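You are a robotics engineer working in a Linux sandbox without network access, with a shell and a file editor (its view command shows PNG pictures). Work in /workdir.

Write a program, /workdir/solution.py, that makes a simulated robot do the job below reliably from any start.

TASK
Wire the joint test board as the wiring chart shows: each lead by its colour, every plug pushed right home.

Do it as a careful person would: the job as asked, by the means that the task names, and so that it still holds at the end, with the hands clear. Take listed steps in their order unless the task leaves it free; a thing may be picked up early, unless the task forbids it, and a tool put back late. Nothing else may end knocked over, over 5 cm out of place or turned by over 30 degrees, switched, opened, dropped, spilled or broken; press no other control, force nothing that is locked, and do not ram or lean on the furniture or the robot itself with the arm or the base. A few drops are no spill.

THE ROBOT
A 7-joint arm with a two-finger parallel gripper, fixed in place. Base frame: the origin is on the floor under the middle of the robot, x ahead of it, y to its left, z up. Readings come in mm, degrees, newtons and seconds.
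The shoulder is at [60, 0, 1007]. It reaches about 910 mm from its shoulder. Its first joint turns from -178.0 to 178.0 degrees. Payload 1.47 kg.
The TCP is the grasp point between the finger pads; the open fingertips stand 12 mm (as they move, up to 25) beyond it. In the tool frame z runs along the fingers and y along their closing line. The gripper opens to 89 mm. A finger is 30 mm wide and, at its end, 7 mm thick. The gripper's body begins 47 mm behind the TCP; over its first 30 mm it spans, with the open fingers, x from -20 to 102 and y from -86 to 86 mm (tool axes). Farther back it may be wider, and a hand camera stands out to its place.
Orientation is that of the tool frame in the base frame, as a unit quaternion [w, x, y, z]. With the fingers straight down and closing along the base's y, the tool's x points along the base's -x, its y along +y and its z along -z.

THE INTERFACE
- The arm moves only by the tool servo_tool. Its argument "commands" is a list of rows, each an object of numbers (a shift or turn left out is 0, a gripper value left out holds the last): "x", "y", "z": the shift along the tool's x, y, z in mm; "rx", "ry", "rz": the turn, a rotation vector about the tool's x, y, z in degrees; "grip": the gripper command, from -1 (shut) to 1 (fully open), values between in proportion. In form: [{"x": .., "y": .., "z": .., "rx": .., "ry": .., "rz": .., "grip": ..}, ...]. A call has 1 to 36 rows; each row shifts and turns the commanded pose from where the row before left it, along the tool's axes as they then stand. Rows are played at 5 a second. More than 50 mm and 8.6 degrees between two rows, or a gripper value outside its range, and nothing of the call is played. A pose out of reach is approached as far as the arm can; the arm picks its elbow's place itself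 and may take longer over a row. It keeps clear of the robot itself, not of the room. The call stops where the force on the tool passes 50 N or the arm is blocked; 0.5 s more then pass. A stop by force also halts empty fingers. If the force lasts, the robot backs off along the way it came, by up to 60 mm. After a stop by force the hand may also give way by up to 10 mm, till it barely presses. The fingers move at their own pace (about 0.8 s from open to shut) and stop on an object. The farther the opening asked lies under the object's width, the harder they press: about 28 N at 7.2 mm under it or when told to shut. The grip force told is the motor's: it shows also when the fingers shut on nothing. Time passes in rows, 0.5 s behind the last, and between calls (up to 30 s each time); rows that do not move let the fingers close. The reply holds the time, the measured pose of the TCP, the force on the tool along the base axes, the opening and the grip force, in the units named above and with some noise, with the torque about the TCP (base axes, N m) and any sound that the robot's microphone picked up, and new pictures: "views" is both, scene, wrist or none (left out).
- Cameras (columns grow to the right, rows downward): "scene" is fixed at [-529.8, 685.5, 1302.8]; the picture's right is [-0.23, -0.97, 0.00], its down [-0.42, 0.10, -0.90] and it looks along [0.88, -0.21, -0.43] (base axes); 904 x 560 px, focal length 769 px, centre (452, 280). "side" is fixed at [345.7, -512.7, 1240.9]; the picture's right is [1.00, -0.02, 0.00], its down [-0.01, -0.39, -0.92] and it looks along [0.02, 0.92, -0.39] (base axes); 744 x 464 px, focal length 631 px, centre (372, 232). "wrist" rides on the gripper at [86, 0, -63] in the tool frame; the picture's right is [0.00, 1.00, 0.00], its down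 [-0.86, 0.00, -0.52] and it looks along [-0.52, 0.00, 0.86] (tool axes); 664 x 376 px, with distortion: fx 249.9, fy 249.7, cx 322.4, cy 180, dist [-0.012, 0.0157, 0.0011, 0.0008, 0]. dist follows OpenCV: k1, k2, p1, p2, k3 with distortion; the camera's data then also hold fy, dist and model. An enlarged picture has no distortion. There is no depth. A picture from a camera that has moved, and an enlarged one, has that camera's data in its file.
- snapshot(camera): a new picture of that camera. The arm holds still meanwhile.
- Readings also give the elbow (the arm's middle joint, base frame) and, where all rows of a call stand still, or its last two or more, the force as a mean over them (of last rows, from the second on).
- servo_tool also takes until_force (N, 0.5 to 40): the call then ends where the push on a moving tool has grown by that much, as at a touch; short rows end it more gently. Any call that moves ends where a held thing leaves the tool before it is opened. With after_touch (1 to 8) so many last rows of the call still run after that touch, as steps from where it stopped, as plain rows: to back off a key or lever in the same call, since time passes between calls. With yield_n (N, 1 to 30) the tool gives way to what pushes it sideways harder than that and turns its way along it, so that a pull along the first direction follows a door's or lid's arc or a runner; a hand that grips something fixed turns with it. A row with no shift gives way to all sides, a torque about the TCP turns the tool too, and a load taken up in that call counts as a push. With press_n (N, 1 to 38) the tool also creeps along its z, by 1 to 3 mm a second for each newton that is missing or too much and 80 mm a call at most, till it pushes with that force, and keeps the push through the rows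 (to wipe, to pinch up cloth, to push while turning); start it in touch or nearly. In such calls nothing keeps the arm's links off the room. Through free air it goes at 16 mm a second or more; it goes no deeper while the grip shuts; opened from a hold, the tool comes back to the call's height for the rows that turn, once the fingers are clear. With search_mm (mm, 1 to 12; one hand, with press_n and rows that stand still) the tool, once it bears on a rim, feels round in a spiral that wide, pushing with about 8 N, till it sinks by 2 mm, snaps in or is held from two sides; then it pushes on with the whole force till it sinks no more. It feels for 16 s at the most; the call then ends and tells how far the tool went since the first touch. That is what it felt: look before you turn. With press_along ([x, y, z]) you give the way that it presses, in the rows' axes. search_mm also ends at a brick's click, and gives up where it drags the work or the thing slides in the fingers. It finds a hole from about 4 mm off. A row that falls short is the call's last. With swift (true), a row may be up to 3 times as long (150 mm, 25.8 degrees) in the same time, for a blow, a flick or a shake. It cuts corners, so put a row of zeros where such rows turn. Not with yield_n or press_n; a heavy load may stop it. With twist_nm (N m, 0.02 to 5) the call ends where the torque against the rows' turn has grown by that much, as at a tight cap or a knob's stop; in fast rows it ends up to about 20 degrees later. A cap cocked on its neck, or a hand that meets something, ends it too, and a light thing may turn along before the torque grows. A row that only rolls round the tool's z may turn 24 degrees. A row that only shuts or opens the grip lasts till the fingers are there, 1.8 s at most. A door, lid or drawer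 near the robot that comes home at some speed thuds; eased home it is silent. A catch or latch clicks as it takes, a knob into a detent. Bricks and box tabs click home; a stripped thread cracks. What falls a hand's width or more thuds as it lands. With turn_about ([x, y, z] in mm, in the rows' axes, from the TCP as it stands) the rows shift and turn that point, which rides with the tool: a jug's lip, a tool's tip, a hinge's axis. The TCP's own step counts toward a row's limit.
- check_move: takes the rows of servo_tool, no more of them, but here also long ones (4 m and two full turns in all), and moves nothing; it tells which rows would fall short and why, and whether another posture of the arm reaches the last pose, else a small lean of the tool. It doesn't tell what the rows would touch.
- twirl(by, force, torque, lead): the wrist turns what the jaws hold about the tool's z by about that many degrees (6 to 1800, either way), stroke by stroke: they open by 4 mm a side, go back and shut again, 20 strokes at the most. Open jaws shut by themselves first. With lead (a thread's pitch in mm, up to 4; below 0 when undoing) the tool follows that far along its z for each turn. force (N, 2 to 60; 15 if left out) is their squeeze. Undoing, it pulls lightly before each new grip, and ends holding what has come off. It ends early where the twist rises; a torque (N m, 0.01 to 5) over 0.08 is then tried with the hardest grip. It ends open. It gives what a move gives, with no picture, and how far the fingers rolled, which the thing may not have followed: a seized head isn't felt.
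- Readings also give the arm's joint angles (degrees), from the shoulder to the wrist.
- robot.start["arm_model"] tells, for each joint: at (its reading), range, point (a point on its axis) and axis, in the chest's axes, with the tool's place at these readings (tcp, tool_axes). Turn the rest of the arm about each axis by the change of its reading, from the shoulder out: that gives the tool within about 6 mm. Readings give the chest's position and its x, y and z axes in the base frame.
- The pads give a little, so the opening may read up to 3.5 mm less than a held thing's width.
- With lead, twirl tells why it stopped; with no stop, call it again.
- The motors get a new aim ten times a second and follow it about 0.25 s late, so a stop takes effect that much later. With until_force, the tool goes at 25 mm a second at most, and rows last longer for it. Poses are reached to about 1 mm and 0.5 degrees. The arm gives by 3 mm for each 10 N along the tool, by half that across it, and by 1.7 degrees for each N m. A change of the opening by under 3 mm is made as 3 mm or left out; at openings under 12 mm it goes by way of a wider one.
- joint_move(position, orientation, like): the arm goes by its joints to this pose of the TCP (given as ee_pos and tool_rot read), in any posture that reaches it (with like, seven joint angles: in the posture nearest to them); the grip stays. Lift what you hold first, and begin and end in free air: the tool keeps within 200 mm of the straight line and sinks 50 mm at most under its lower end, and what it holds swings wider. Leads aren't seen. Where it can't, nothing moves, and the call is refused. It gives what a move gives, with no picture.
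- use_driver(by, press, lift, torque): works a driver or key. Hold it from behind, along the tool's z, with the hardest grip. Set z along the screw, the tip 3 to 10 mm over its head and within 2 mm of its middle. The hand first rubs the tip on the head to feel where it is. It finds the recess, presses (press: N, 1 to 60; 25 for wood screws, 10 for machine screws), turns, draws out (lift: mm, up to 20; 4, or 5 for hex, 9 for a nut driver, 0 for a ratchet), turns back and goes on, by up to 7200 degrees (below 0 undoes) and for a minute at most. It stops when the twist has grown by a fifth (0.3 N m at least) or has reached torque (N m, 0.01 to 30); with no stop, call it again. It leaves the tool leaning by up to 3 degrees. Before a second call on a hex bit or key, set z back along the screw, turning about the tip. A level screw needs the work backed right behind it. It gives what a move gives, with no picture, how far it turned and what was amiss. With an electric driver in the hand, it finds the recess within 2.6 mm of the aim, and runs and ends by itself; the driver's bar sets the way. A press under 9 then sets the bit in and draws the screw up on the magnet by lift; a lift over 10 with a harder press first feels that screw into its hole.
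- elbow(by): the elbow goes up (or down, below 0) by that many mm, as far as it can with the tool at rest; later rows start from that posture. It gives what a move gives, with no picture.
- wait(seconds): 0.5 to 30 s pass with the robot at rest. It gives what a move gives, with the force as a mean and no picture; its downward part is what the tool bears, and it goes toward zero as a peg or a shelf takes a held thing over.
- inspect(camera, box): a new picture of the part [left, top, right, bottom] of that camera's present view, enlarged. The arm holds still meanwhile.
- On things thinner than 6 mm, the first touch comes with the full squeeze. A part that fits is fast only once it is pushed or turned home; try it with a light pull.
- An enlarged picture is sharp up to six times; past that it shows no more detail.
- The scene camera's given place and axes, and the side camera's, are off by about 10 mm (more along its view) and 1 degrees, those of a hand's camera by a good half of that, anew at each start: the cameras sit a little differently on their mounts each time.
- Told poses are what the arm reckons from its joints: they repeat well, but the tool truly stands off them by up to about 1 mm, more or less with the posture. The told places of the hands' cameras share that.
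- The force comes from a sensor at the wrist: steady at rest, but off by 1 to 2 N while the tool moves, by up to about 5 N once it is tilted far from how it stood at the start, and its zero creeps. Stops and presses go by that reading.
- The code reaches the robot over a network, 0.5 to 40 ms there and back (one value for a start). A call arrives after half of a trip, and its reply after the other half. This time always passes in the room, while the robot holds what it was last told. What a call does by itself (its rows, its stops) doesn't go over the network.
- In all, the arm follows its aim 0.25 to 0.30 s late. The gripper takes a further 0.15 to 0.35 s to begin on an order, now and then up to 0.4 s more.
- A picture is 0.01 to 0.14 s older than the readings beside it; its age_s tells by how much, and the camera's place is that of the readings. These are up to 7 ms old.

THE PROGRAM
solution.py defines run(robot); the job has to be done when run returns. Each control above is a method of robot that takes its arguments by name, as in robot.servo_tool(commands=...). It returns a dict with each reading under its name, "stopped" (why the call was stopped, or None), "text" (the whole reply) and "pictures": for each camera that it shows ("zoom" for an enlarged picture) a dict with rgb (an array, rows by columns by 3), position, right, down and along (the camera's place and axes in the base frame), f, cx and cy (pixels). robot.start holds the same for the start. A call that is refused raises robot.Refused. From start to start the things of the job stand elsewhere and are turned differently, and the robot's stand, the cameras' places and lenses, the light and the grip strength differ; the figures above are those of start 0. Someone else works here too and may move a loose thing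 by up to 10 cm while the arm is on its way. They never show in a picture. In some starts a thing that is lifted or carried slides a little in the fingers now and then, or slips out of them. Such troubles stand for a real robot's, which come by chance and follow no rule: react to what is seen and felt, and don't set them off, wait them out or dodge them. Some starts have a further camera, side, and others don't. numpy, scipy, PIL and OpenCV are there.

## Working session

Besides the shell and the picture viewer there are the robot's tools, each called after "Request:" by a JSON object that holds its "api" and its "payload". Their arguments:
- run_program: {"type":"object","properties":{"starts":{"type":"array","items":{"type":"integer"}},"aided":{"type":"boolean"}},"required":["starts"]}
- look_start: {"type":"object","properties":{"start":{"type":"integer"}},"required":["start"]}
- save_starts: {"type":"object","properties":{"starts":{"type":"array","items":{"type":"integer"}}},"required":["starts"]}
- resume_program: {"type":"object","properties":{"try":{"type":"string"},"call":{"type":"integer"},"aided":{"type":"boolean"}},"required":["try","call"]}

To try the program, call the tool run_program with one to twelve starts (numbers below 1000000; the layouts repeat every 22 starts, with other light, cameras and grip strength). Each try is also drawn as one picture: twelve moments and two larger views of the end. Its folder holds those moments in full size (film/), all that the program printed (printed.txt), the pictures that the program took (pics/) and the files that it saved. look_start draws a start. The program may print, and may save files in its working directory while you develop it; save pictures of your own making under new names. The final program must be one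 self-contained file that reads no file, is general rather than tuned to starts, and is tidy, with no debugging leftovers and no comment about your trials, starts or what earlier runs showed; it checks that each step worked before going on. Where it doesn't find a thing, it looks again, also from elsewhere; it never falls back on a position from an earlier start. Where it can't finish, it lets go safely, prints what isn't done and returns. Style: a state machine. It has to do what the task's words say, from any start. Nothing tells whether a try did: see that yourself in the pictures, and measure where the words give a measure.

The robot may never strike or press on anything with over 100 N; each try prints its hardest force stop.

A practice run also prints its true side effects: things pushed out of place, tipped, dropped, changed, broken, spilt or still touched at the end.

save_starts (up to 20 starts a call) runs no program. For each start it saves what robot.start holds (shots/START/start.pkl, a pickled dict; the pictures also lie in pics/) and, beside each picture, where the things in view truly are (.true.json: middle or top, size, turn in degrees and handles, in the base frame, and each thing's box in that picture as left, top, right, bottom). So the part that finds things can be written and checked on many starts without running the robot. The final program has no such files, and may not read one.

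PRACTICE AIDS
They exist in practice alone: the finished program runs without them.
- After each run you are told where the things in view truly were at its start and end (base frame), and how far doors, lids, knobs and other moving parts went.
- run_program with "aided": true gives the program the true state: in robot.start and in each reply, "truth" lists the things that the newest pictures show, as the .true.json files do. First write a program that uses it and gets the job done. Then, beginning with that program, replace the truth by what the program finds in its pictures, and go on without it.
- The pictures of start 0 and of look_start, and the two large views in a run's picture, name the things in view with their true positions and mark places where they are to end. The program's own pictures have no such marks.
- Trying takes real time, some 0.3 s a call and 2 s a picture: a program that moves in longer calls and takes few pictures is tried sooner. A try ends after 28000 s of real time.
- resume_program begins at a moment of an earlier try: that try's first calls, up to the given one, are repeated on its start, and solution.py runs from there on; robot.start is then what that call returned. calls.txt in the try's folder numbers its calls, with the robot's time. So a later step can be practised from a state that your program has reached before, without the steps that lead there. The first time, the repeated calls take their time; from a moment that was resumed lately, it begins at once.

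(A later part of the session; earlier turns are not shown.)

```bash
cd /workdir && wc -l src/*.py && cat src/a_base.py
```

```text
  489 src/a_base.py
   72 src/b_table.py
  210 src/c_plugs.py
  491 src/d_job.py
   80 src/dev_log.py
   33 src/dev_truth.py
 1375 total
"""Wires the joint test board as its chart shows.

The board is measured with the wrist camera. Each lead is then wired plug by plug: find the
plug, pick it up, see how it sits in the fingers and press it into its socket until it snaps.
Lengths are in mm, angles in degrees, forces in N.
"""
import contextlib
import itertools
import math
from collections import Counter, namedtuple

import cv2
import numpy as np
from scipy import ndimage, optimize
from scipy.spatial.transform import Rotation

# The chart: the sockets of each lead. Wiring from left to right keeps the hand off the finished
# leads; with the front row first, a lead's other plug comes to rest clear of the board.
WIRING = {
    "red": ("POWER", "24 V OUT"),
    "grey": ("DRIVE ENCODER", "JOINT ENCODER"),
    "yellow": ("CURRENT", "CH A"),
    "blue": ("CH B", "FORCE"),
}

# The board's frame: x to the right, y to the back, z up from the table.
SOCKETS = {
    "24 V OUT": (-93, 50, 56), "JOINT ENCODER": (0, 50, 56), "FORCE": (93, 50, 44),
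    "POWER": (-106, -50, 44), "DRIVE ENCODER": (-52, -50, 44), "CURRENT": (2, -50, 44),
    "CH A": (64, -50, 44), "CH B": (110, -50, 44),
}
Block = namedtuple("Block", "x0 x1 y0 y1 top colour")
BLOCKS = (
    Block(-140, 140, -100, 100, 10, "metal"),
    Block(-133, -53, 12, 88, 56, "grey"), Block(-40, 40, 12, 88, 56, "orange"),
    Block(53, 133, 12, 88, 44, "green"), Block(-133, 29, -88, -12, 44, "blue"),
    Block(41, 133, -88, -12, 44, "grey"),
)
BARE_SPOT = (-79, -50, 44)  # a flat place on top, between two sockets
PLATE = 21.4  # side of the pale square round each socket
MAT_HEIGHT = 8
SHOULDER_OVER_TABLE = 257  # roughly, till the board has been measured
TABLE_COLOUR = np.array([160, 155, 150])  # pictures are balanced to give the table this colour

# A plug's frame: the origin in its front face, x toward the cable, y across its width.
Plug = namedtuple("Plug", "colour width height pin pin_width pin_height keyed")
PLUGS = {plug.colour: plug for plug in (
    Plug("red", 14, 14, 10, 5, 5, False), Plug("grey", 16, 14, 14, 12, 7.6, True),
    Plug("yellow", 14, 14, 15, 3, 3, False), Plug("blue", 14, 14, 15, 3, 3, False))}
BODY_LENGTH, RELIEF_END = 26, 36
MIDDLE = np.array([BODY_LENGTH / 2, 0, 0])

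FINGER_TIP, FINGER_HALF_WIDTH = 25, 15
OPENING = 32  # the fingers' opening round a plug
MOST_STRAIN = 30  # postures that strain the arm more are not used

X, Y, UP = np.eye(3)


# ---------------------------------------------------------------------------------- geometry

def unit(v):
    return v / np.maximum(np.linalg.norm(v, axis=-1, keepdims=True), 1e-9)


def ramp(values, zero, one):
    return np.clip((values - zero) / (one - zero), 0, 1)


def turn(axis, degrees):
    return Rotation.from_rotvec(np.multiply.outer(np.radians(degrees), axis)).as_matrix()


def heading(azimuth):
    return turn(UP, azimuth) @ X


def azimuth_of(v):
    return math.degrees(math.atan2(v[1], v[0]))


def wrap(degrees):
    return (degrees + 180) % 360 - 180


def attitude(azimuth, tilt):
    """Axes with z down and x toward the azimuth, then x raised by the tilt."""
    return turn(UP, azimuth) @ turn(X, 180) @ turn(Y, tilt)


class Pose:
    def __init__(self, axes, place):
        self.axes, self.place = np.asarray(axes, float), np.asarray(place, float)

    def __matmul__(self, other):
        return Pose(self.axes @ other.axes, self.outer(other.place))

    def inverse(self):
        return Pose(self.axes.T, -self.place @ self.axes)

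    def outer(self, points):
        return np.asarray(points) @ self.axes.T + self.place

    def inner(self, points):
        return (np.asarray(points) - self.place) @ self.axes

    def shifted(self, shift):
        return Pose(self.axes, self.place + shift)

    def backed(self, distance):
        return self.shifted(-distance * self.axes[:, 2])

    def turned(self, axis, degrees, pivot=np.zeros(3)):
        """Turned about one of its own axes, through a point of its own."""
        rotation = turn(axis, degrees)
        return self @ Pose(rotation, pivot - rotation @ pivot)

    def angle_to(self, other):
        return math.degrees(Rotation.from_matrix(self.axes.T @ other.axes).magnitude())

    @property
    def azimuth(self):
        return azimuth_of(self.axes[:, 1]) + 90


def small_pose(values):
    return Pose(Rotation.from_rotvec(values[3:], degrees=True).as_matrix(), values[:3])


def grid(xs, ys, zs):
    return np.stack(np.meshgrid(xs, ys, zs, indexing="ij"), -1).astype(float)


def corners(box):
    return grid(box[0:2], box[2:4], box[4:6]).reshape(-1, 3)


def filling(box, spacing):
    sides = [np.linspace(a, b, math.ceil((b - a) / spacing) + 1) for a, b in zip(box[::2], box[1::2])]
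    return grid(*sides).reshape(-1, 3)


# ----------------------------------------------------------------------------------- the arm

def finger_boxes(opening):
    """The fingers and their links as boxes (x0, x1, y0, y1, z0, z1) in the tool's frame."""
    pad, half = opening / 2, FINGER_HALF_WIDTH
    right = [(-half, half, pad, pad + 7, 5, FINGER_TIP), (-half, half, pad, pad + 15, -22, 5),
             (-half, half, pad, pad + 28, -38, -20), (-half, half, pad, pad + 42, -50, -36)]
    return right + [(x0, x1, -y1, -y0, z0, z1) for x0, x1, y0, y1, z0, z1 in right]


# The open hand as points: the fingers, then, with a margin, the body, its box, camera and wrist.
HAND = np.concatenate([filling(box, 5) for box in finger_boxes(OPENING)] + [filling(box, 12) for box in (
    (-23, 23, -58, 58, -65, -44), (-28, 28, -52, 52, -90, -65), (-35, 35, -50, 50, -120, -90),
    (-43, 43, -45, 45, -250, -120),
    (-57, -32, -21, 21, -119, -75), (66, 94, -16, 16, -97, -57), (80, 106, -16, 16, -97, -72),
    (30, 80, -10, 10, -120, -85))])


class Kinematics:
    """The arm's joints, to find postures that keep clear of their limits, the table and a straight wrist."""

    def __init__(self, start):
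        model = start["arm_model"]
        chest = Pose(np.transpose(start["chest axes"]), start["chest position"])
        self.zero = np.array(model["at"])
        self.low, self.high = np.transpose(model["range"])
        self.points = chest.outer(model["point"])
        self.axes = unit(np.array(model["axis"]) @ chest.axes.T)
        self.tool = chest @ Pose(np.transpose(model["tool_axes"]), model["tcp"])
        self.shoulder = self.points[1]

    def bearing(self, place):
        return azimuth_of(place - self.shoulder)

    def forward(self, joints):
        """For each row of joint angles: the tool's axes and place, and each joint's point and axis."""
        vectors = (self.axes * np.radians(joints - self.zero)[..., None]).reshape(-1, 3)
        turns = Rotation.from_rotvec(vectors).as_matrix().reshape(-1, 7, 3, 3)
        link, origin, points, axes = np.eye(3)[None], np.zeros((len(joints), 3)), [], []
        for point, axis, rotation in zip(self.points, self.axes, turns.swapaxes(0, 1)):
            points.append(origin + link @ point)
            link = link @ rotation
            axes.append(link @ axis)
            origin = points[-1] - link @ point
        return link @ self.tool.axes, origin + link @ self.tool.place, np.stack(points, 1), np.stack(axes, 1)

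    def pose(self, joints):
        axes, place = self.forward(joints[None])[:2]
        return Pose(axes[0], place[0])

    def solve(self, pose, joints, stiffness=1):
        """Leads rows of joint angles to the pose, the third joint staying. Gives them and their strain.

        With little stiffness only the tool's place is met, and its axes go as they may.
        """
        for _ in range(24):
            tool_axes, place, points, axes = self.forward(joints)
            miss = np.c_[(pose.place - place) / 300,
                         stiffness * Rotation.from_matrix(pose.axes @ tool_axes.swapaxes(1, 2)).as_rotvec()]
            columns = np.concatenate([np.cross(axes, place[:, None] - points) / 300, stiffness * axes], 2)
            columns[:, 2] = 0
            step = np.degrees(columns @ np.linalg.solve(
                columns.swapaxes(1, 2) @ columns + 1e-3 * np.eye(6), miss[..., None]))[..., 0]
            joints = joints + step / np.maximum(np.abs(step).max(1, keepdims=True) / 25, 1)
            joints = np.clip(joints, self.low + 2, self.high - 2)
        wrist = points[:, 5] - self.shoulder
        stretch = np.linalg.norm(wrist, axis=1)
        margin = np.minimum(joints - self.low, self.high - joints)
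        strain = ((np.maximum(22 - margin, 0) ** 2).sum(1) / 12 + 0.4 * np.maximum(30 - np.abs(joints[:, 5]), 0)
                  + 8 * (joints[:, 5] < 0) + np.abs(joints[:, 2]) / 12 + np.maximum(-140 - wrist[:, 2], 0) / 3
                  + np.maximum(np.abs(stretch - 433) - 175, 0) / 3)
        possible = (np.abs(miss).max(1) < 4e-3) & (stretch > 228) & (stretch < 638) & (wrist[:, 2] > -185)
        return joints, np.where(possible, strain, np.inf)

    def posture(self, pose, near=None):
        """The joint angles that hold the pose most easily, and their strain: infinite if none do."""
        bearing = self.bearing(pose.backed(240).place)
        spin = -wrap(pose.azimuth - bearing)
        seeds = [[bearing - 0.8 * swivel, 10, swivel, 120, roll, 60, np.clip(spin - roll, -170, 170)]
                 for swivel in range(-75, 76, 25) for roll in (0, -110, 110)]
        joints, strain = self.solve(pose, np.array(seeds))
        best = np.argmin(strain if near is None else strain + np.abs(joints - near).max(1) / 25)
        return joints[best], strain[best]


class Arm:
    def __init__(self, robot):
        self.robot = robot
        self.reading = robot.start
        self.kinematics = Kinematics(robot.start)
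        self.wide = View(robot.start["pictures"]["wrist"])
        self.mount = self.pose.inverse() @ self.wide.pose
        self.mount_error = small_pose(np.zeros(6))
        self.gain = None

    @property
    def pose(self):
        w, x, y, z = self.reading["tool_rot"]
        return Pose(Rotation.from_quat([x, y, z, w]).as_matrix(), self.reading["ee_pos"])

    @property
    def width(self):
        return self.reading["width"]

    @property
    def joints(self):
        return np.array(self.reading["joint angles"])

    def strain(self, *poses):
        return max(self.kinematics.posture(pose)[1] for pose in poses)

    def eased(self, pose):
        """That pose, with the fingers leant outward or inward, and shifted so, as far as the arm needs it."""
        bearing, leans = self.kinematics.bearing(pose.place), range(-24, 49, 12)
        for shift in (0, -40, 40, -80, -120, -160):
            options = [Pose(turn(heading(bearing - 90), lean) @ pose.axes, pose.place + shift * heading(bearing))
                       for lean in leans]
            costs = [self.strain(option) + abs(lean) / 3 for option, lean in zip(options, leans)]
            if min(costs) < MOST_STRAIN:
                return options[np.argmin(costs)]
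        return pose

    def is_at(self, pose):
        return np.linalg.norm(pose.place - self.pose.place) < 4 and pose.angle_to(self.pose) < 3

    def rows(self, start, end, step, ease):
        """Rows along a straight line that never turn the wrist through its limit."""
        bearing = self.kinematics.bearing(start.place)
        sweep = wrap(self.kinematics.bearing(end.place) - bearing)
        spin = wrap(end.azimuth - start.azimuth)
        if abs(spin) > 40:
            spin = sweep + wrap(end.azimuth - bearing - sweep) - wrap(start.azimuth - bearing)
        rest = Rotation.from_matrix(start.axes.T @ turn(UP, -spin) @ end.axes).as_rotvec()
        count = math.ceil(max(np.linalg.norm(end.place - start.place) / step,
                              (abs(spin) + math.degrees(np.linalg.norm(rest))) / 8.4, 1))
        rows, last = [], start
        for share in np.convolve(np.ones(count), np.ones(ease)).cumsum() / (count * ease):
            axes = turn(UP, share * spin) @ start.axes @ Rotation.from_rotvec(share * rest).as_matrix()
            pose = Pose(axes, start.place + share * (end.place - start.place))
            change = last.inverse() @ pose
            values = np.r_[change.place, Rotation.from_matrix(change.axes).as_rotvec(degrees=True)]
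            rows.append(dict(zip(("x", "y", "z", "rx", "ry", "rz"), values.tolist())))
            last = pose
        return rows

    def move(self, *poses, step=30, ease=1, opening=None, **options):
        """Goes straight through the poses, gathering speed over ease rows. Tells whether it came to the last."""
        path = (self.pose,) + poses
        rows = [row for start, end in zip(path, poses) for row in self.rows(start, end, step, ease)]
        if opening is not None:
            rows[0]["grip"] = opening / 44.5 - 1
        for first in range(0, len(rows), 36):
            self.reading = self.robot.servo_tool(commands=rows[first:first + 36], **options)
            if self.reading["stopped"]:
                break
        return self.is_at(poses[-1])

    def legs(self, goal, floor, then):
        """Stations (pose, joints) of a way to the goal that keeps the hand above the floor."""
        kinematics, first = self.kinematics, self.joints
        last = kinematics.posture(then or goal, first)[0]
        last, strain = kinematics.solve(goal, last[None])
        last, strain = (last[0], strain[0]) if strain[0] < np.inf else kinematics.posture(goal, first)
        if strain == np.inf:
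            return []
        stations = []
        for share in np.linspace(0, 1, math.ceil(np.abs(last - first).max() / 55) + 1):
            joints = first + share * (last - first)
            axes = kinematics.pose(joints).axes
            place = self.pose.place + share * (goal.place - self.pose.place)
            lift = max(floor - place[2] - (HAND @ axes[2]).min(), 0)
            if share == 1 and lift < 20:
                stations.append((goal, last))
            elif share > 0 or lift > 20:
                station = Pose(axes, place + lift * UP)
                if kinematics.solve(station, joints[None], 0.03)[1][0] == np.inf:
                    station = self.eased(station)
                joints = kinematics.solve(station, joints[None], 0.03)[0][0]
                stations.append((kinematics.pose(joints), joints))
        return stations

    def travel(self, goal, floor, then=None):
        """Goes by the joints, into a posture that also suits the pose after the goal. Tells whether it came there."""
        for pose, joints in self.legs(goal, floor, then):
            x, y, z, w = Rotation.from_matrix(pose.axes).as_quat().tolist()
            with contextlib.suppress(self.robot.Refused):
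                self.reading = self.robot.joint_move(
                    position=pose.place.tolist(), orientation=[w, x, y, z], like=joints.tolist())
                if self.reading["stopped"]:
                    return False
        self.wait(0.5)
        near = goal.angle_to(self.pose) < 52 and np.linalg.norm((goal.place - self.pose.place)[:2]) < 90
        return self.is_at(goal) or near and self.move(goal, step=25)

    def grip(self, opening):
        self.reading = self.robot.servo_tool(commands=[{"grip": opening / 44.5 - 1}])

    def wait(self, seconds):
        self.reading = self.robot.wait(seconds=seconds)

    def press_down(self, force, **options):
        """Presses straight down and tells whether something was heard to snap."""
        self.reading = self.robot.servo_tool(
            commands=[{}] * 4, press_n=force, press_along=(-UP @ self.pose.axes).tolist(), **options)
        return any(line.startswith("heard") and "snap" in line
                   for line in self.reading["text"].splitlines())

    def look(self, target, span=None):
        """A wrist picture, span mm wide round the target, or else the whole view."""
        height, width = self.wide.rgb.shape[:2]
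        box = [0, 0, width, height]
        if span:
            local = (self.pose @ self.mount).inner(target)
            half = min(self.wide.focal * span / 2 / local[2] / width, 0.5) * np.array([width, height])
            middle = self.wide.centre + self.wide.focal * local[:2] / local[2]
            middle = np.clip(middle, half, [width, height] - half)
            box = [int(v) for v in np.r_[middle - half, middle + half]]
        picture = self.robot.inspect(camera="wrist", box=box)["pictures"]["zoom"]
        view = View(picture, self.mount_error, self.gain)
        view.clear[view.cover([self.pose.outer(corners(box)) for box in finger_boxes(self.width)])] = 0
        return view


# ---------------------------------------------------------------------------------- pictures

class View:
    """A picture and the pinhole camera that took it."""

    def __init__(self, picture, mount_error=None, gain=None):
        self.rgb = picture["rgb"].astype(np.float32)
        if gain is None:
            paleness = self.rgb.min(2)
            low, high = np.percentile(paleness, [80, 97])
            gain = TABLE_COLOUR / np.median(self.rgb[(paleness >= low) & (paleness <= high)], 0)
        self.gain = gain
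        self.rgb *= gain
        self.told = Pose(np.transpose([picture[k] for k in ("right", "down", "along")]), picture["position"])
        self.pose = self.told if mount_error is None else self.told @ mount_error
        self.focal = picture["f"]
        self.centre = np.array([picture["cx"], picture["cy"]])
        self.clear = np.ones(self.rgb.shape[:2], np.float32)

    def project(self, points):
        local = self.pose.inner(points)
        return self.centre - 0.5 + self.focal * local[..., :2] / np.maximum(local[..., 2:], 1)

    def on_level(self, pixel, height):
        """The point at that height that shows at the pixel."""
        ray = self.pose.axes @ np.r_[pixel + 0.5 - self.centre, self.focal]
        return self.pose.place + ray * (height - self.pose.place[2]) / ray[2]

    def scale(self, point):
        """Pixels for each mm at that point."""
        return self.focal / max(self.pose.inner(point)[2], 50)

    def sample(self, image, points, border=cv2.BORDER_CONSTANT):
        """The image's values where the points show; outside it 0, or as the border says."""
        pixels = np.clip(self.project(points), -9, 9999).astype(np.float32)
        values = cv2.remap(image, pixels.reshape(len(pixels), -1, 2), None, cv2.INTER_LINEAR, borderMode=border)
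        return values.reshape(pixels.shape[:-1] + image.shape[2:])

    def cover(self, solids):
        """The pixels that these convex solids cover."""
        mask = np.zeros(self.clear.shape, np.uint8)
        for points in solids:
            if self.pose.inner(points)[:, 2].min() > 5:
                cv2.fillConvexPoly(mask, cv2.convexHull(self.project(points).astype(np.int32)), 1)
        return mask > 0


# --------------------------------------------------------------------------------- the board

# The range of each module's hue, and its least saturation.
MODULE_COLOURS = {"orange": (10, 34, 0.48), "green": (100, 170, 0.16), "blue": (208, 240, 0.31)}


def spot_board(view, shoulder):
    """The board's rough pose from its three coloured modules, or None."""
    hsv = cv2.cvtColor(cv2.GaussianBlur(view.rgb, (0, 0), 1) / 255, cv2.COLOR_RGB2HSV)
    cell, top = 4, shoulder[2] - SHOULDER_OVER_TABLE + 49
    steps = np.arange(-1000, 1000, cell)
    plane = grid(steps, steps, [top])[:, :, 0]
    blobs, model = [], []
    for block in BLOCKS:
        if block.colour not in MODULE_COLOURS:
            continue
        low, high, vivid = MODULE_COLOURS[block.colour]
        mask = (hsv[..., 0] > low) & (hsv[..., 0] < high) & (hsv[..., 1] > vivid) & (hsv[..., 2] > 0.13)
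        mask = (view.sample(mask.astype(np.float32), plane) > 0.5).astype(np.uint8)
        mask = cv2.morphologyEx(mask, cv2.MORPH_CLOSE, np.ones((5, 5)))
        mask = cv2.morphologyEx(mask, cv2.MORPH_OPEN, np.ones((5, 5)))
        _, _, stats, middles = cv2.connectedComponentsWithStats(mask)
        share = stats[1:, 4] * cell ** 2 / ((block.x1 - block.x0) * (block.y1 - block.y0))
        blobs.append([complex(*(steps[0] + cell * m[::-1])) for m in middles[1:][(share > 0.12) & (share < 3)]])
        model.append(complex(block.x0 + block.x1, block.y0 + block.y1) / 2)
    model, best, pose = np.array(model), 45, None
    for seen in map(np.array, itertools.product(*blobs)):
        spin = np.vdot(model - model.mean(), seen - seen.mean())
        spin /= abs(spin)
        origin = seen.mean() - spin * model.mean()
        misfit = np.abs(origin + spin * model - seen).max()
        if misfit < best:
            best, pose = misfit, Pose(turn(UP, np.angle(spin, deg=True)), [origin.real, origin.imag, top - 49])
    return pose


def find_plates(view, board, names, reach):
    """Where the socket plates show, within reach mm of where they should: {name: pixel}."""
    cell = 0.25
    steps = np.arange(-14, 14 + cell / 2, cell)
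    ring = np.maximum.outer(np.abs(steps), np.abs(steps)) - PLATE / 2
    inside, outside = (ring < 0) & (ring > -2.5), (ring > 0) & (ring < 2.5)
    template = (inside / inside.sum() - outside / outside.sum()).astype(np.float32)
    steps = np.arange(-14 - reach, 14 + reach + cell / 2, cell)
    patch = grid(steps, steps, [0])[:, :, 0]
    paleness = view.rgb.min(2)
    found = {}
    for name in names:
        image = view.sample(paleness, board.outer(patch + SOCKETS[name]))
        response = cv2.matchTemplate(image, template, cv2.TM_CCORR)
        i, j = np.unravel_index(response.argmax(), response.shape)
        window = image[i:i + len(ring), j:j + len(ring)]
        pale, dark = np.percentile(window[inside & (ring < -1)], 3), np.percentile(window[outside & (ring > 1)], 90)
        if pale > 1.25 * dark + 10 and min(i, j) > 0 and max(i, j) < len(response) - 1:
            peak = np.maximum(response - 0.93 * response[i, j], 0)
            shift = cell * np.array(ndimage.center_of_mass(peak)) - reach
            found[name] = view.project(board.outer(np.r_[shift, 0] + SOCKETS[name]))
    return found


def fit_board(board, sightings, mount_error=None, height_slack=30):
    """The board's pose, the camera's mounting error (unless known) and the misfit in mm, from (view, plates) pairs."""
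    def unpack(values):
        return board @ Pose(turn(UP, values[3]), values[:3]), mount_error or small_pose(values[4:])

    def misses(values):
        pose, error = unpack(values)
        result = []
        for view, plates in sightings:
            view.pose = view.told @ error
            for name, pixel in plates.items():
                socket = pose.outer(SOCKETS[name])
                result.extend((view.project(socket) - pixel) / view.scale(socket))
        return np.r_[result, values[2] / height_slack, values[4:7] / 15, values[7:] / 2]

    fit = optimize.least_squares(misses, np.zeros(10), loss="soft_l1", f_scale=0.5)
    return unpack(fit.x) + (np.median(np.abs(misses(fit.x)[:-7])),)
```

```bash
cd /workdir && cat src/d_job.py
```

```text
# ----------------------------------------------------------------------------------- the job

LEAN = 28  # the fingers' best lean over a plug's cable: the hand then clears the board's other plugs
ARCHES = 205  # how high the wired cables stand over the table
TAIL_DROP, TAIL_REACH = 310, 77  # how far below and ahead of the fingers a lifted lead's other plug hangs

Grasp = namedtuple("Grasp", "cost plug frame tool")  # the kind of plug as it is gripped, its pose and the tool's
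Seat = namedtuple("Seat", "plug pose")  # the kind of plug as it was gripped, and its pose in the board's frame


def grasp_of(plug, lean, depth):
    """The tool in a plug's frame. The fingers end just behind its front face, depth mm past its underside."""
    c, s = math.cos(math.radians(lean)), math.sin(math.radians(lean))
    return Pose(turn(Y, -lean), [3 + FINGER_HALF_WIDTH * c + FINGER_TIP * s, 0,
                                 plug.height / 2 - 0.7 + depth - FINGER_TIP * c - FINGER_HALF_WIDTH * s])


class Job:
    """The state machine: each state is a method that returns the next one."""

    def __init__(self, robot):
        self.robot = robot
        self.arm = Arm(robot)
        self.board = self.table = None
        self.seated = {}  # socket: Seat
        self.tries = Counter()
        self.colour = self.socket = None  # the lead at work, and the socket that it goes to next
        self.expected = None  # where its loose plug should lie
        self.spots = []  # resting places that have been tried for that plug
        self.misses = []  # grasps of it that came to nothing
        self.views, self.others = [], []  # the views of the plug found, and the poses of those beside it
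        self.grasp = None
        self.plug = self.held = None  # the kind of plug in the fingers, and its pose in the tool's frame
        self.way = []  # the poses through which it was carried
        self.target = None  # its pose when it is home
        self.after_put_down = None

    def run(self):
        state = self.survey
        try:
            while state:
                state = state()
        except self.robot.Refused as refusal:
            print(f"The robot refused an order: {refusal}")
            self.let_go()
            self.finish()

    # Helpers

    @property
    def anchor(self):
        """The socket that already holds the lead's other plug, if any."""
        return next((name for name in WIRING[self.colour] if name in self.seated), None)

    def holding(self):
        return abs(self.arm.width - self.plug.width) < 2.5

    def mark_obstacles(self, loose=()):
        self.table.set_plugs([self.board @ seat.pose for seat in self.seated.values()] + list(loose))

    def travel(self, goal, then=None, height=ARCHES):
        top = self.table.top if self.table else self.arm.kinematics.shoulder[2] - SHOULDER_OVER_TABLE
        return self.arm.travel(goal, top + height, then)

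    def viewpoint(self, target, axes, height, back=0, side=0):
        """The tool's pose that puts the camera that far over, behind and beside the target."""
        across = axes[:, 1]
        camera = target + height * UP + side * across - back * np.cross(UP, across)
        return Pose(axes, camera - axes @ self.arm.mount.place)

    def look_down(self, target, height, sides, span=None):
        """Views of the target from places side by side above it."""
        bearing, options = self.arm.kinematics.bearing(target), []
        for swing, tilt in itertools.product((0, 25, -25, 55, -55), (20, 8, 34, 48)):
            back = height * math.tan(math.radians(tilt - 20))
            poses = [self.viewpoint(target, attitude(bearing + swing, tilt), height, back, side) for side in sides]
            options.append((self.arm.strain(*poses) + abs(tilt - 20) / 4 + abs(swing) / 10, poses))
            if options[-1][0] < 8:
                break
        poses = sorted(min(options, key=lambda option: option[0])[1],
                       key=lambda pose: np.linalg.norm(pose.place - self.arm.pose.place))
        views = [self.arm.look(target, span) for pose in poses if self.travel(pose)]
        for view in views if self.table else ():
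            self.table.update(view)
        return views

    def let_go(self):
        """Opens the fingers and draws them out from under the cable."""
        arm, self.held = self.arm, None
        arm.grip(OPENING)
        ends = [arm.pose.backed(distance).shifted(distance / 5 * UP) for distance in (100, 70, 45)]
        arm.move(next((end for end in ends if arm.strain(end) < MOST_STRAIN), ends[-1]), step=16)

    def feel_height(self, board):
        """The table's height, by a light touch on the board; None if that is not felt where it should be."""
        arm = self.arm
        touch = board @ Pose(attitude(90, 0), BARE_SPOT + FINGER_TIP * UP)
        if not self.travel(touch.shifted(12 * UP), height=0):
            return None
        arm.move(touch.shifted(-9 * UP), step=1.2, until_force=5)
        stopped, rise = arm.reading["stopped"], arm.pose.place[2] - touch.place[2]
        arm.move(touch.shifted(50 * UP), step=15)
        return board.place[2] + rise if stopped and abs(rise) < 7 else None

    def plan_insertion(self, plug, held):
        """The best way round for a plug, held so, to stand in its socket: (cost, the plug's pose) or None."""
        swings = range(-75, 76, 15) if not plug.keyed else (0,) if plug == PLUGS[plug.colour] else (-90, 90)
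        socket, options = np.array(SOCKETS[self.socket]), []
        for swing in swings:
            target = self.board @ Pose(attitude(90 + swing, 90), socket)
            tool = target @ held.inverse()
            heights = self.table.height_over(tool.outer(HAND))
            room = heights[HAND[:, 2] < 0].min()
            cost = 0.08 * abs(swing) + max(15 - room, 0)
            if self.spots and not self.anchor:  # the hand is to stay off the lead's other plug
                apart = wrap(swing - 90 - azimuth_of(self.board.inner(self.spots[-1]) - socket))
                cost += 0.3 * max(55 - abs(apart), 0)
            if heights[HAND[:, 2] >= 0].min() > 0 and room > -3:
                options.append((cost, target, tool))
        best = None
        for cost, target, tool in sorted(options, key=lambda option: option[0]):
            if best and cost > best[0]:
                break
            strain = self.arm.strain(tool, tool.shifted(60 * UP))
            if strain < MOST_STRAIN and not (best and cost + strain > best[0]):
                best = cost + strain, target
        return best

    def plan_grasp(self, pose, like=None):
        """The best Grasp of a plug that is free, within reach and lets it be plugged in, or None."""
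        options, whole = [], PLUGS[self.colour]
        for face, roll in itertools.product(range(0, 360, 90), (0, -10, 10, -20, 20, -30, 30)):
            frame = pose.turned(X, face + roll)
            plug = sideways(whole) if face % 180 else whole
            if frame.axes[2, 2] > 0.3:
                continue
            for lean, depth in itertools.product((LEAN, 24, 20, 16, 11, 5, 34), (6, 4.5, 3, 1.5, 0, -1.5, -3)):
                tool = frame @ grasp_of(plug, lean, depth)
                cost = (0.4 * abs(roll) + 20 * abs(frame.axes[2, 1]) + 0.8 * abs(lean - LEAN) + 0.7 * (6 - depth)
                        + 4 * max(-depth, 0) + 8 * (plug != whole) + (tool.angle_to(like) / 4 if like else 0)
                        + sum(12 for miss in self.misses if miss.tool.angle_to(tool) < 7))
                options.append((cost, plug, lean, depth, frame, tool))
        best, reached, insertions = None, set(), {}
        for cost, plug, lean, depth, frame, tool in sorted(options, key=lambda option: option[0]):
            if best and cost > best.cost - 3:
                break
            if (id(frame), lean) in reached or self.table.clearance(tool) < 0:
                continue
            reached.add((id(frame), lean))
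            strain = self.arm.strain(tool, tool.backed(50))
            if strain < MOST_STRAIN and (plug, lean) not in insertions:
                insertions[plug, lean] = self.plan_insertion(plug, grasp_of(plug, lean, 1.5).inverse())
            if strain < MOST_STRAIN and insertions[plug, lean]:
                cost += (strain + insertions[plug, lean][0]) / 3
                if not (best and cost > best.cost):
                    best = Grasp(cost, plug, frame, tool)
        return best

    def is_loose(self, fit):
        """Whether a plug that was seen may be the lead's loose one."""
        place = self.board.inner(fit.pose.place)
        misses = sum(np.linalg.norm(miss.frame.place - fit.pose.place) < 10 for miss in self.misses)
        return (misses < (3 if fit.score > 0.72 else 1)
                and all(np.linalg.norm(place - seat.pose.place) > 22 for seat in self.seated.values())
                and not (self.anchor and np.linalg.norm(place - SOCKETS[self.anchor]) > 370))

    def look_closer(self):
        """Plans the grasp anew with a view from here. Tells whether the plug is still there to be taken."""
        plug, frame = PLUGS[self.colour], self.grasp.frame
        guess = frame if self.grasp.plug == plug else frame.turned(X, 90)
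        view = PlugView(self.arm.look(guess.outer(MIDDLE), 120), plug, self.board)
        fit = fit_any_roll(self.views + [view], guess)
        shifted = fit_nearby(view, fit.pose)
        if shifted.score > max(fit.scores[-1] + 0.15, 0.65):
            self.views, fit = [], shifted
        self.views.append(view)
        grasp = fit.scores[-1] > 0.45 and self.plan_grasp(fit.pose, self.grasp.tool)
        self.grasp = grasp or self.grasp
        return bool(grasp)

    def sight_socket(self, target):
        """From beside it, sees where the socket is. Gives the target set right, or None if the board is not there."""
        arm, free = self.arm, [name for name in SOCKETS if name not in self.seated]
        for side in (45, -45):
            aside = target.shifted((self.plug.pin + 44) * UP + side * target.axes[:, 1]) @ self.held.inverse()
            if not (self.travel(aside, target @ self.held.inverse(), 105) and self.holding()):
                continue
            view = arm.look(target.place, 240)
            shifts = {name: view.on_level(pixel, self.board.outer(SOCKETS[name])[2]) - self.board.outer(SOCKETS[name])
                      for name, pixel in find_plates(view, self.board, free, 5).items()}
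            if self.socket in shifts:
                return target.shifted(shifts[self.socket])
            if len(shifts) > 1 or shifts and side < 0:
                return target.shifted(np.median(list(shifts.values()), 0))
        return None

    def take_seated(self, name):
        """Takes hold of the plug in that socket. Tells whether there is one; None if it can't be reached."""
        seat = self.seated.pop(name)
        self.mark_obstacles()
        self.seated[name], self.plug = seat, seat.plug
        for lean in (LEAN, 34, 20, 40):
            grasp = grasp_of(seat.plug, lean, 3)
            tool = self.board @ seat.pose @ grasp
            if self.table.clearance(tool) > -1 and self.arm.strain(tool, tool.backed(60)) < np.inf:
                self.arm.grip(OPENING)
                if not self.travel(tool.backed(60), tool):
                    return None
                if not self.arm.move(tool, step=6, until_force=10):
                    self.let_go()
                    return None
                self.arm.grip(0)
                self.held = grasp.inverse()
                return self.holding()
        return None

    # States

    def survey(self):
        """Finds the board and measures it, and with it the wrist camera's mounting."""
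        self.tries["survey"] += 1
        if self.tries["survey"] > 6:
            return self.finish
        arm, shoulder = self.arm, self.arm.kinematics.shoulder
        guess = spot_board(View(self.robot.snapshot(camera="scene")["pictures"]["scene"]), shoulder)
        places = [pose.place for pose in (guess, self.board) if pose]
        places += [shoulder + 540 * heading(bearing) - SHOULDER_OVER_TABLE * UP for bearing in (60, 10, 110, -40)]
        arm.grip(0)
        for place in places:
            views = self.look_down(place, 400, [0], 750)
            board = views and spot_board(views[0], shoulder)
            if board:
                break
        else:
            return self.survey
        middle = board.outer([0, 0, 45])
        bearing = arm.kinematics.bearing(middle)
        for swing, tilt, back, side in ((-35, 15, -20, -60), (-10, 45, 150, -50), (15, 38, 90, 110), (40, 22, 10, 40)):
            if self.travel(arm.eased(self.viewpoint(middle, attitude(bearing + swing, tilt), 290, back, side))):
                views.append(arm.look(middle, 420))
        free = [name for name in SOCKETS if name not in self.seated]
        known_error = arm.mount_error if self.board else None
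        for reach in (13, 5, 2):
            sightings = [(view, find_plates(view, board, free, reach)) for view in views[1:]]
            if sum(len(plates) for _, plates in sightings) < 5:
                return self.choose if self.board else self.survey
            board, error, misfit = fit_board(board, sightings, known_error)
        if misfit > 0.7:
            return self.survey
        height = self.table.top if self.table else self.feel_height(board)
        if height is not None:
            board = board.shifted((height - board.place[2]) * UP)
            board, error, _ = fit_board(board, sightings, known_error, height_slack=0.1)
        arm.mount_error, arm.gain, self.board, self.table = error, views[0].gain, board, Table(board)
        views[0].pose = views[0].told @ error
        self.table.update(views[0])
        return self.map_table

    def map_table(self):
        """Looks beside the board for the mat that the leads lie on."""
        for local in ((280, -60, 0), (-300, -60, 0)):
            self.look_down(self.board.outer(local), 400, [0])
            if self.table.mat_middle() is not None:
                break
        return self.choose

    def choose(self):
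        """Takes up the next socket that lacks its plug."""
        for colour, sockets in WIRING.items():
            free = [name for name in sockets if name not in self.seated]
            if free and self.tries[colour] < 12:
                if colour != self.colour:
                    self.expected, self.spots, self.misses = None, [], []
                self.colour, self.socket = colour, free[0]
                self.tries[colour] += 1
                return self.find
        return self.check

    def find(self):
        """Looks for a loose plug of the lead, first where it should be and then farther afield."""
        places = [] if self.expected is None else [(self.expected, 320)]
        if self.anchor:
            socket = np.array(SOCKETS[self.anchor]) * (1, 1, 0)
            places += [(self.board.outer(socket + shift), 540) for shift in ((90, -90, 0), (-110, -90, 0), (0, 90, 0))]
        else:
            mat = self.table.mat_middle()
            places += [] if mat is None else [(mat - 40 * self.board.axes[:, 1], 520)]
            places += [(self.board.outer(local), 540)
                       for local in ((220, -110, 0), (0, -90, 0), (480, -60, 0), (260, 90, 0), (0, 90, 0))]
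        for place, span in places:
            plug = PLUGS[self.colour]
            self.views = [PlugView(view, plug, self.board) for view in self.look_down(place, 320, (-110, 110), span)]
            fits = find_plugs(self.views, self.table, place, span) if len(self.views) == 2 else []
            fits, options = [fit for fit in fits if self.is_loose(fit)], []
            for fit in fits:
                others = [other.pose for other in fits if other is not fit and other.score > 0.7]
                self.mark_obstacles(others)
                grasp = self.plan_grasp(fit.pose)
                if grasp:
                    doubt = 150 * max(0.8 - fit.score, 0)
                    options.append((grasp.cost + doubt + self.board.inner(fit.pose.place)[0] / 25, grasp, others))
            if options:
                _, self.grasp, self.others = min(options, key=lambda option: option[0])
                self.expected = self.grasp.frame.place
                return self.pick
            if self.anchor and any(fit.score > 0.75 for fit in fits):
                break
        if self.anchor:
            return self.unplug
        self.tries[self.colour] += 3
        self.expected, self.misses = None, []
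        return self.choose

    def pick(self):
        """Comes close, makes sure of how the plug lies now and takes it."""
        arm = self.arm
        self.mark_obstacles(self.others)
        arm.grip(OPENING)
        ready = self.travel(self.grasp.tool.backed(50), self.grasp.tool) and self.look_closer()
        for _ in range(3):
            before = self.grasp.tool
            if ready and before.angle_to(arm.pose) > 15:
                ready = arm.move(arm.pose.shifted(20 * UP)) and self.travel(before.backed(50), before, 30)
            ready = ready and arm.move(before.backed(18), step=12) and self.look_closer()
            if not ready or np.linalg.norm(before.place - self.grasp.tool.place) < 7:
                break
        else:
            ready = False
        if ready and arm.move(self.grasp.tool.backed(14), self.grasp.tool, step=5, until_force=10):
            arm.grip(0)
            self.plug, frame = self.grasp.plug, self.grasp.frame
            if abs(arm.width - self.plug.height) < abs(arm.width - self.plug.width):
                self.plug = sideways(self.plug)
            if abs(arm.width - self.plug.width) < 1:
                self.held = arm.pose.inverse() @ frame
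                self.held.place[1] = 0
                self.way = [arm.pose]
                return self.carry if self.anchor else self.lay_tail
        self.misses.append(self.grasp)
        self.let_go()
        return self.choose

    def lay_tail(self):
        """Lifts the lead by its first plug till the other one hangs free, and lays that down near the socket."""
        arm, table, start = self.arm, self.table, self.arm.pose
        spot = table.resting_place(self.socket, self.spots)
        self.spots.append(spot)
        height = TAIL_DROP + 60
        toward = unit((self.board.outer(SOCKETS[self.socket]) - spot) * (1, 1, 0))
        bearing = arm.kinematics.bearing(spot + 125 * toward)
        azimuth = table.yaw + np.clip(wrap(azimuth_of(-toward) - table.yaw), -30, 15)
        azimuth = bearing + np.clip(wrap(azimuth - bearing), -135, 135)
        over = Pose(attitude(azimuth, 0), spot - TAIL_REACH * heading(azimuth) + height * UP)
        high = Pose(attitude(start.azimuth, 0), np.r_[start.place[:2], table.top + height] + 30 * self.board.axes[:, 1])
        low = Pose(attitude(azimuth, 15), spot + 125 * toward + 190 * UP)
        stages = [([start.shifted(30 * UP), arm.eased(high)], dict(step=5, until_force=15)),
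                  ([arm.eased(over)], dict(step=30, ease=6)),
                  ([arm.eased(over.shifted(-85 * UP)), arm.eased(low)], dict(step=14, ease=5))]
        for poses, options in stages:
            arm.move(*poses, **options)
            if not self.holding():
                return self.dropped
            if arm.reading["stopped"]:
                self.misses.append(self.grasp)
                return self.put_down
            self.way += poses
        self.expected, self.misses = spot, []
        return self.carry

    def carry(self):
        """Brings the plug over its socket, after a look at where that is."""
        arm = self.arm
        if len(self.way) == 1:
            self.way.append(arm.pose.shifted(35 * UP))
            arm.move(self.way[-1], step=10)
        self.mark_obstacles()
        plan = self.plan_insertion(self.plug, self.held)
        self.target = plan and self.sight_socket(plan[1])
        if not self.holding():
            return self.dropped
        if plan and not self.target:
            self.after_put_down = self.survey
        return self.insert if self.target else self.put_down

    def insert(self):
        """Sees how the plug sits in the fingers, sets it upright over the socket and presses it home."""
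        arm, pin = self.arm, self.plug.pin

        def over(height):
            return self.target.shifted((pin + height) * UP) @ self.held.inverse()

        arm.move(over(44), over(14), step=16)
        for _ in range(4):
            if not self.holding():
                return self.dropped
            guess = arm.pose @ self.held
            fit = fit_held(PlugView(arm.look(guess.outer(MIDDLE), 76), self.plug, self.board, held=True), guess)
            if fit.score > 0.5:
                self.held = arm.pose.inverse() @ fit.pose
            if self.table.clearance(over(-pin)) < -4:
                break
            if fit.pose.angle_to(guess) > 12:
                arm.move(over(14), step=8)
            elif arm.move(over(3), step=6):
                snapped = arm.press_down(23, search_mm=4)
                if not snapped and self.holding() and arm.pose.place[2] < over(-3).place[2]:
                    snapped = arm.press_down(30)
                if snapped:
                    self.seated[self.socket] = Seat(self.plug, self.board.inverse() @ self.target)
                    self.misses = []
                    self.let_go()
                    return self.choose
                arm.move(arm.pose.shifted(pin * UP), over(14), step=5)
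        if not self.holding():
            return self.dropped
        arm.move(arm.pose.shifted(30 * UP), step=15)
        self.misses.append(self.grasp)
        return self.put_down

    def put_down(self):
        """Takes the plug back the way that it came, and lays it down."""
        arm, (first, *way) = self.arm, self.way
        if way and self.travel(way[-1], height=105):
            arm.move(*way[::-1], step=25, ease=3)
        if self.holding():
            arm.move(first.shifted(2 * UP), step=5, until_force=6)
        self.expected = first.place * (1, 1, 0) + self.table.top * UP
        self.let_go()
        state, self.after_put_down = self.after_put_down, None
        return state or self.choose

    def dropped(self):
        """The plug has slipped out of the fingers: it is to be looked for under them."""
        self.expected, self.misses = self.arm.pose.place * (1, 1, 0) + self.table.top * UP, []
        self.let_go()
        return self.choose

    def unplug(self):
        """The lead's loose plug can't be had where it lies: draws the other one again, to lay it down anew."""
        arm, name = self.arm, self.anchor
        self.misses = []
        taken = self.take_seated(name)
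        if taken is None:
            return self.choose
        del self.seated[name]
        self.socket = name
        arm.move(arm.pose.shifted(40 * UP), step=4)
        if not self.holding():
            return self.dropped
        rest = self.table.resting_place(name, self.spots)
        frame = Pose(attitude(self.table.yaw, 0), rest + (MAT_HEIGHT + self.plug.height / 2) * UP)
        self.grasp = Grasp(0, self.plug, frame, frame @ self.held.inverse())
        self.way = [self.grasp.tool, self.grasp.tool.shifted(120 * UP)]
        self.travel(arm.eased(Pose(attitude(arm.pose.azimuth, 10), arm.pose.place + 50 * UP)), height=105)
        return self.lay_tail

    def check(self):
        """Looks at the finished board, and presses again each plug that isn't seen to be home."""
        self.tries["check"] += 1
        if self.tries["check"] > 3 or not self.seated:
            return self.finish
        views = self.look_down(self.board.outer([0, -20, 60]), 290, (-130, 130), 400)
        for name, seat in list(self.seated.items()):
            if self.tries[name] or looks_home(views, seat, self.board):
                continue
            self.tries[name] += 1
            taken = self.take_seated(name)
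            if taken:
                self.arm.press_down(23)
            if taken is not None:
                self.let_go()
            if taken is False:
                del self.seated[name]
                self.colour, self.tries[name] = None, 0
            return self.choose
        return self.finish

    def finish(self):
        """Takes the hand clear and tells what isn't done."""
        if self.table and self.arm.pose.place[2] < self.table.top + ARCHES:
            self.travel(self.arm.eased(self.arm.pose.shifted(150 * UP)))
        for colour, sockets in WIRING.items():
            for name in sockets:
                if name not in self.seated:
                    print(f"Not done: no {colour} plug is home in {name}.")


def run(robot):
    Job(robot).run()
```

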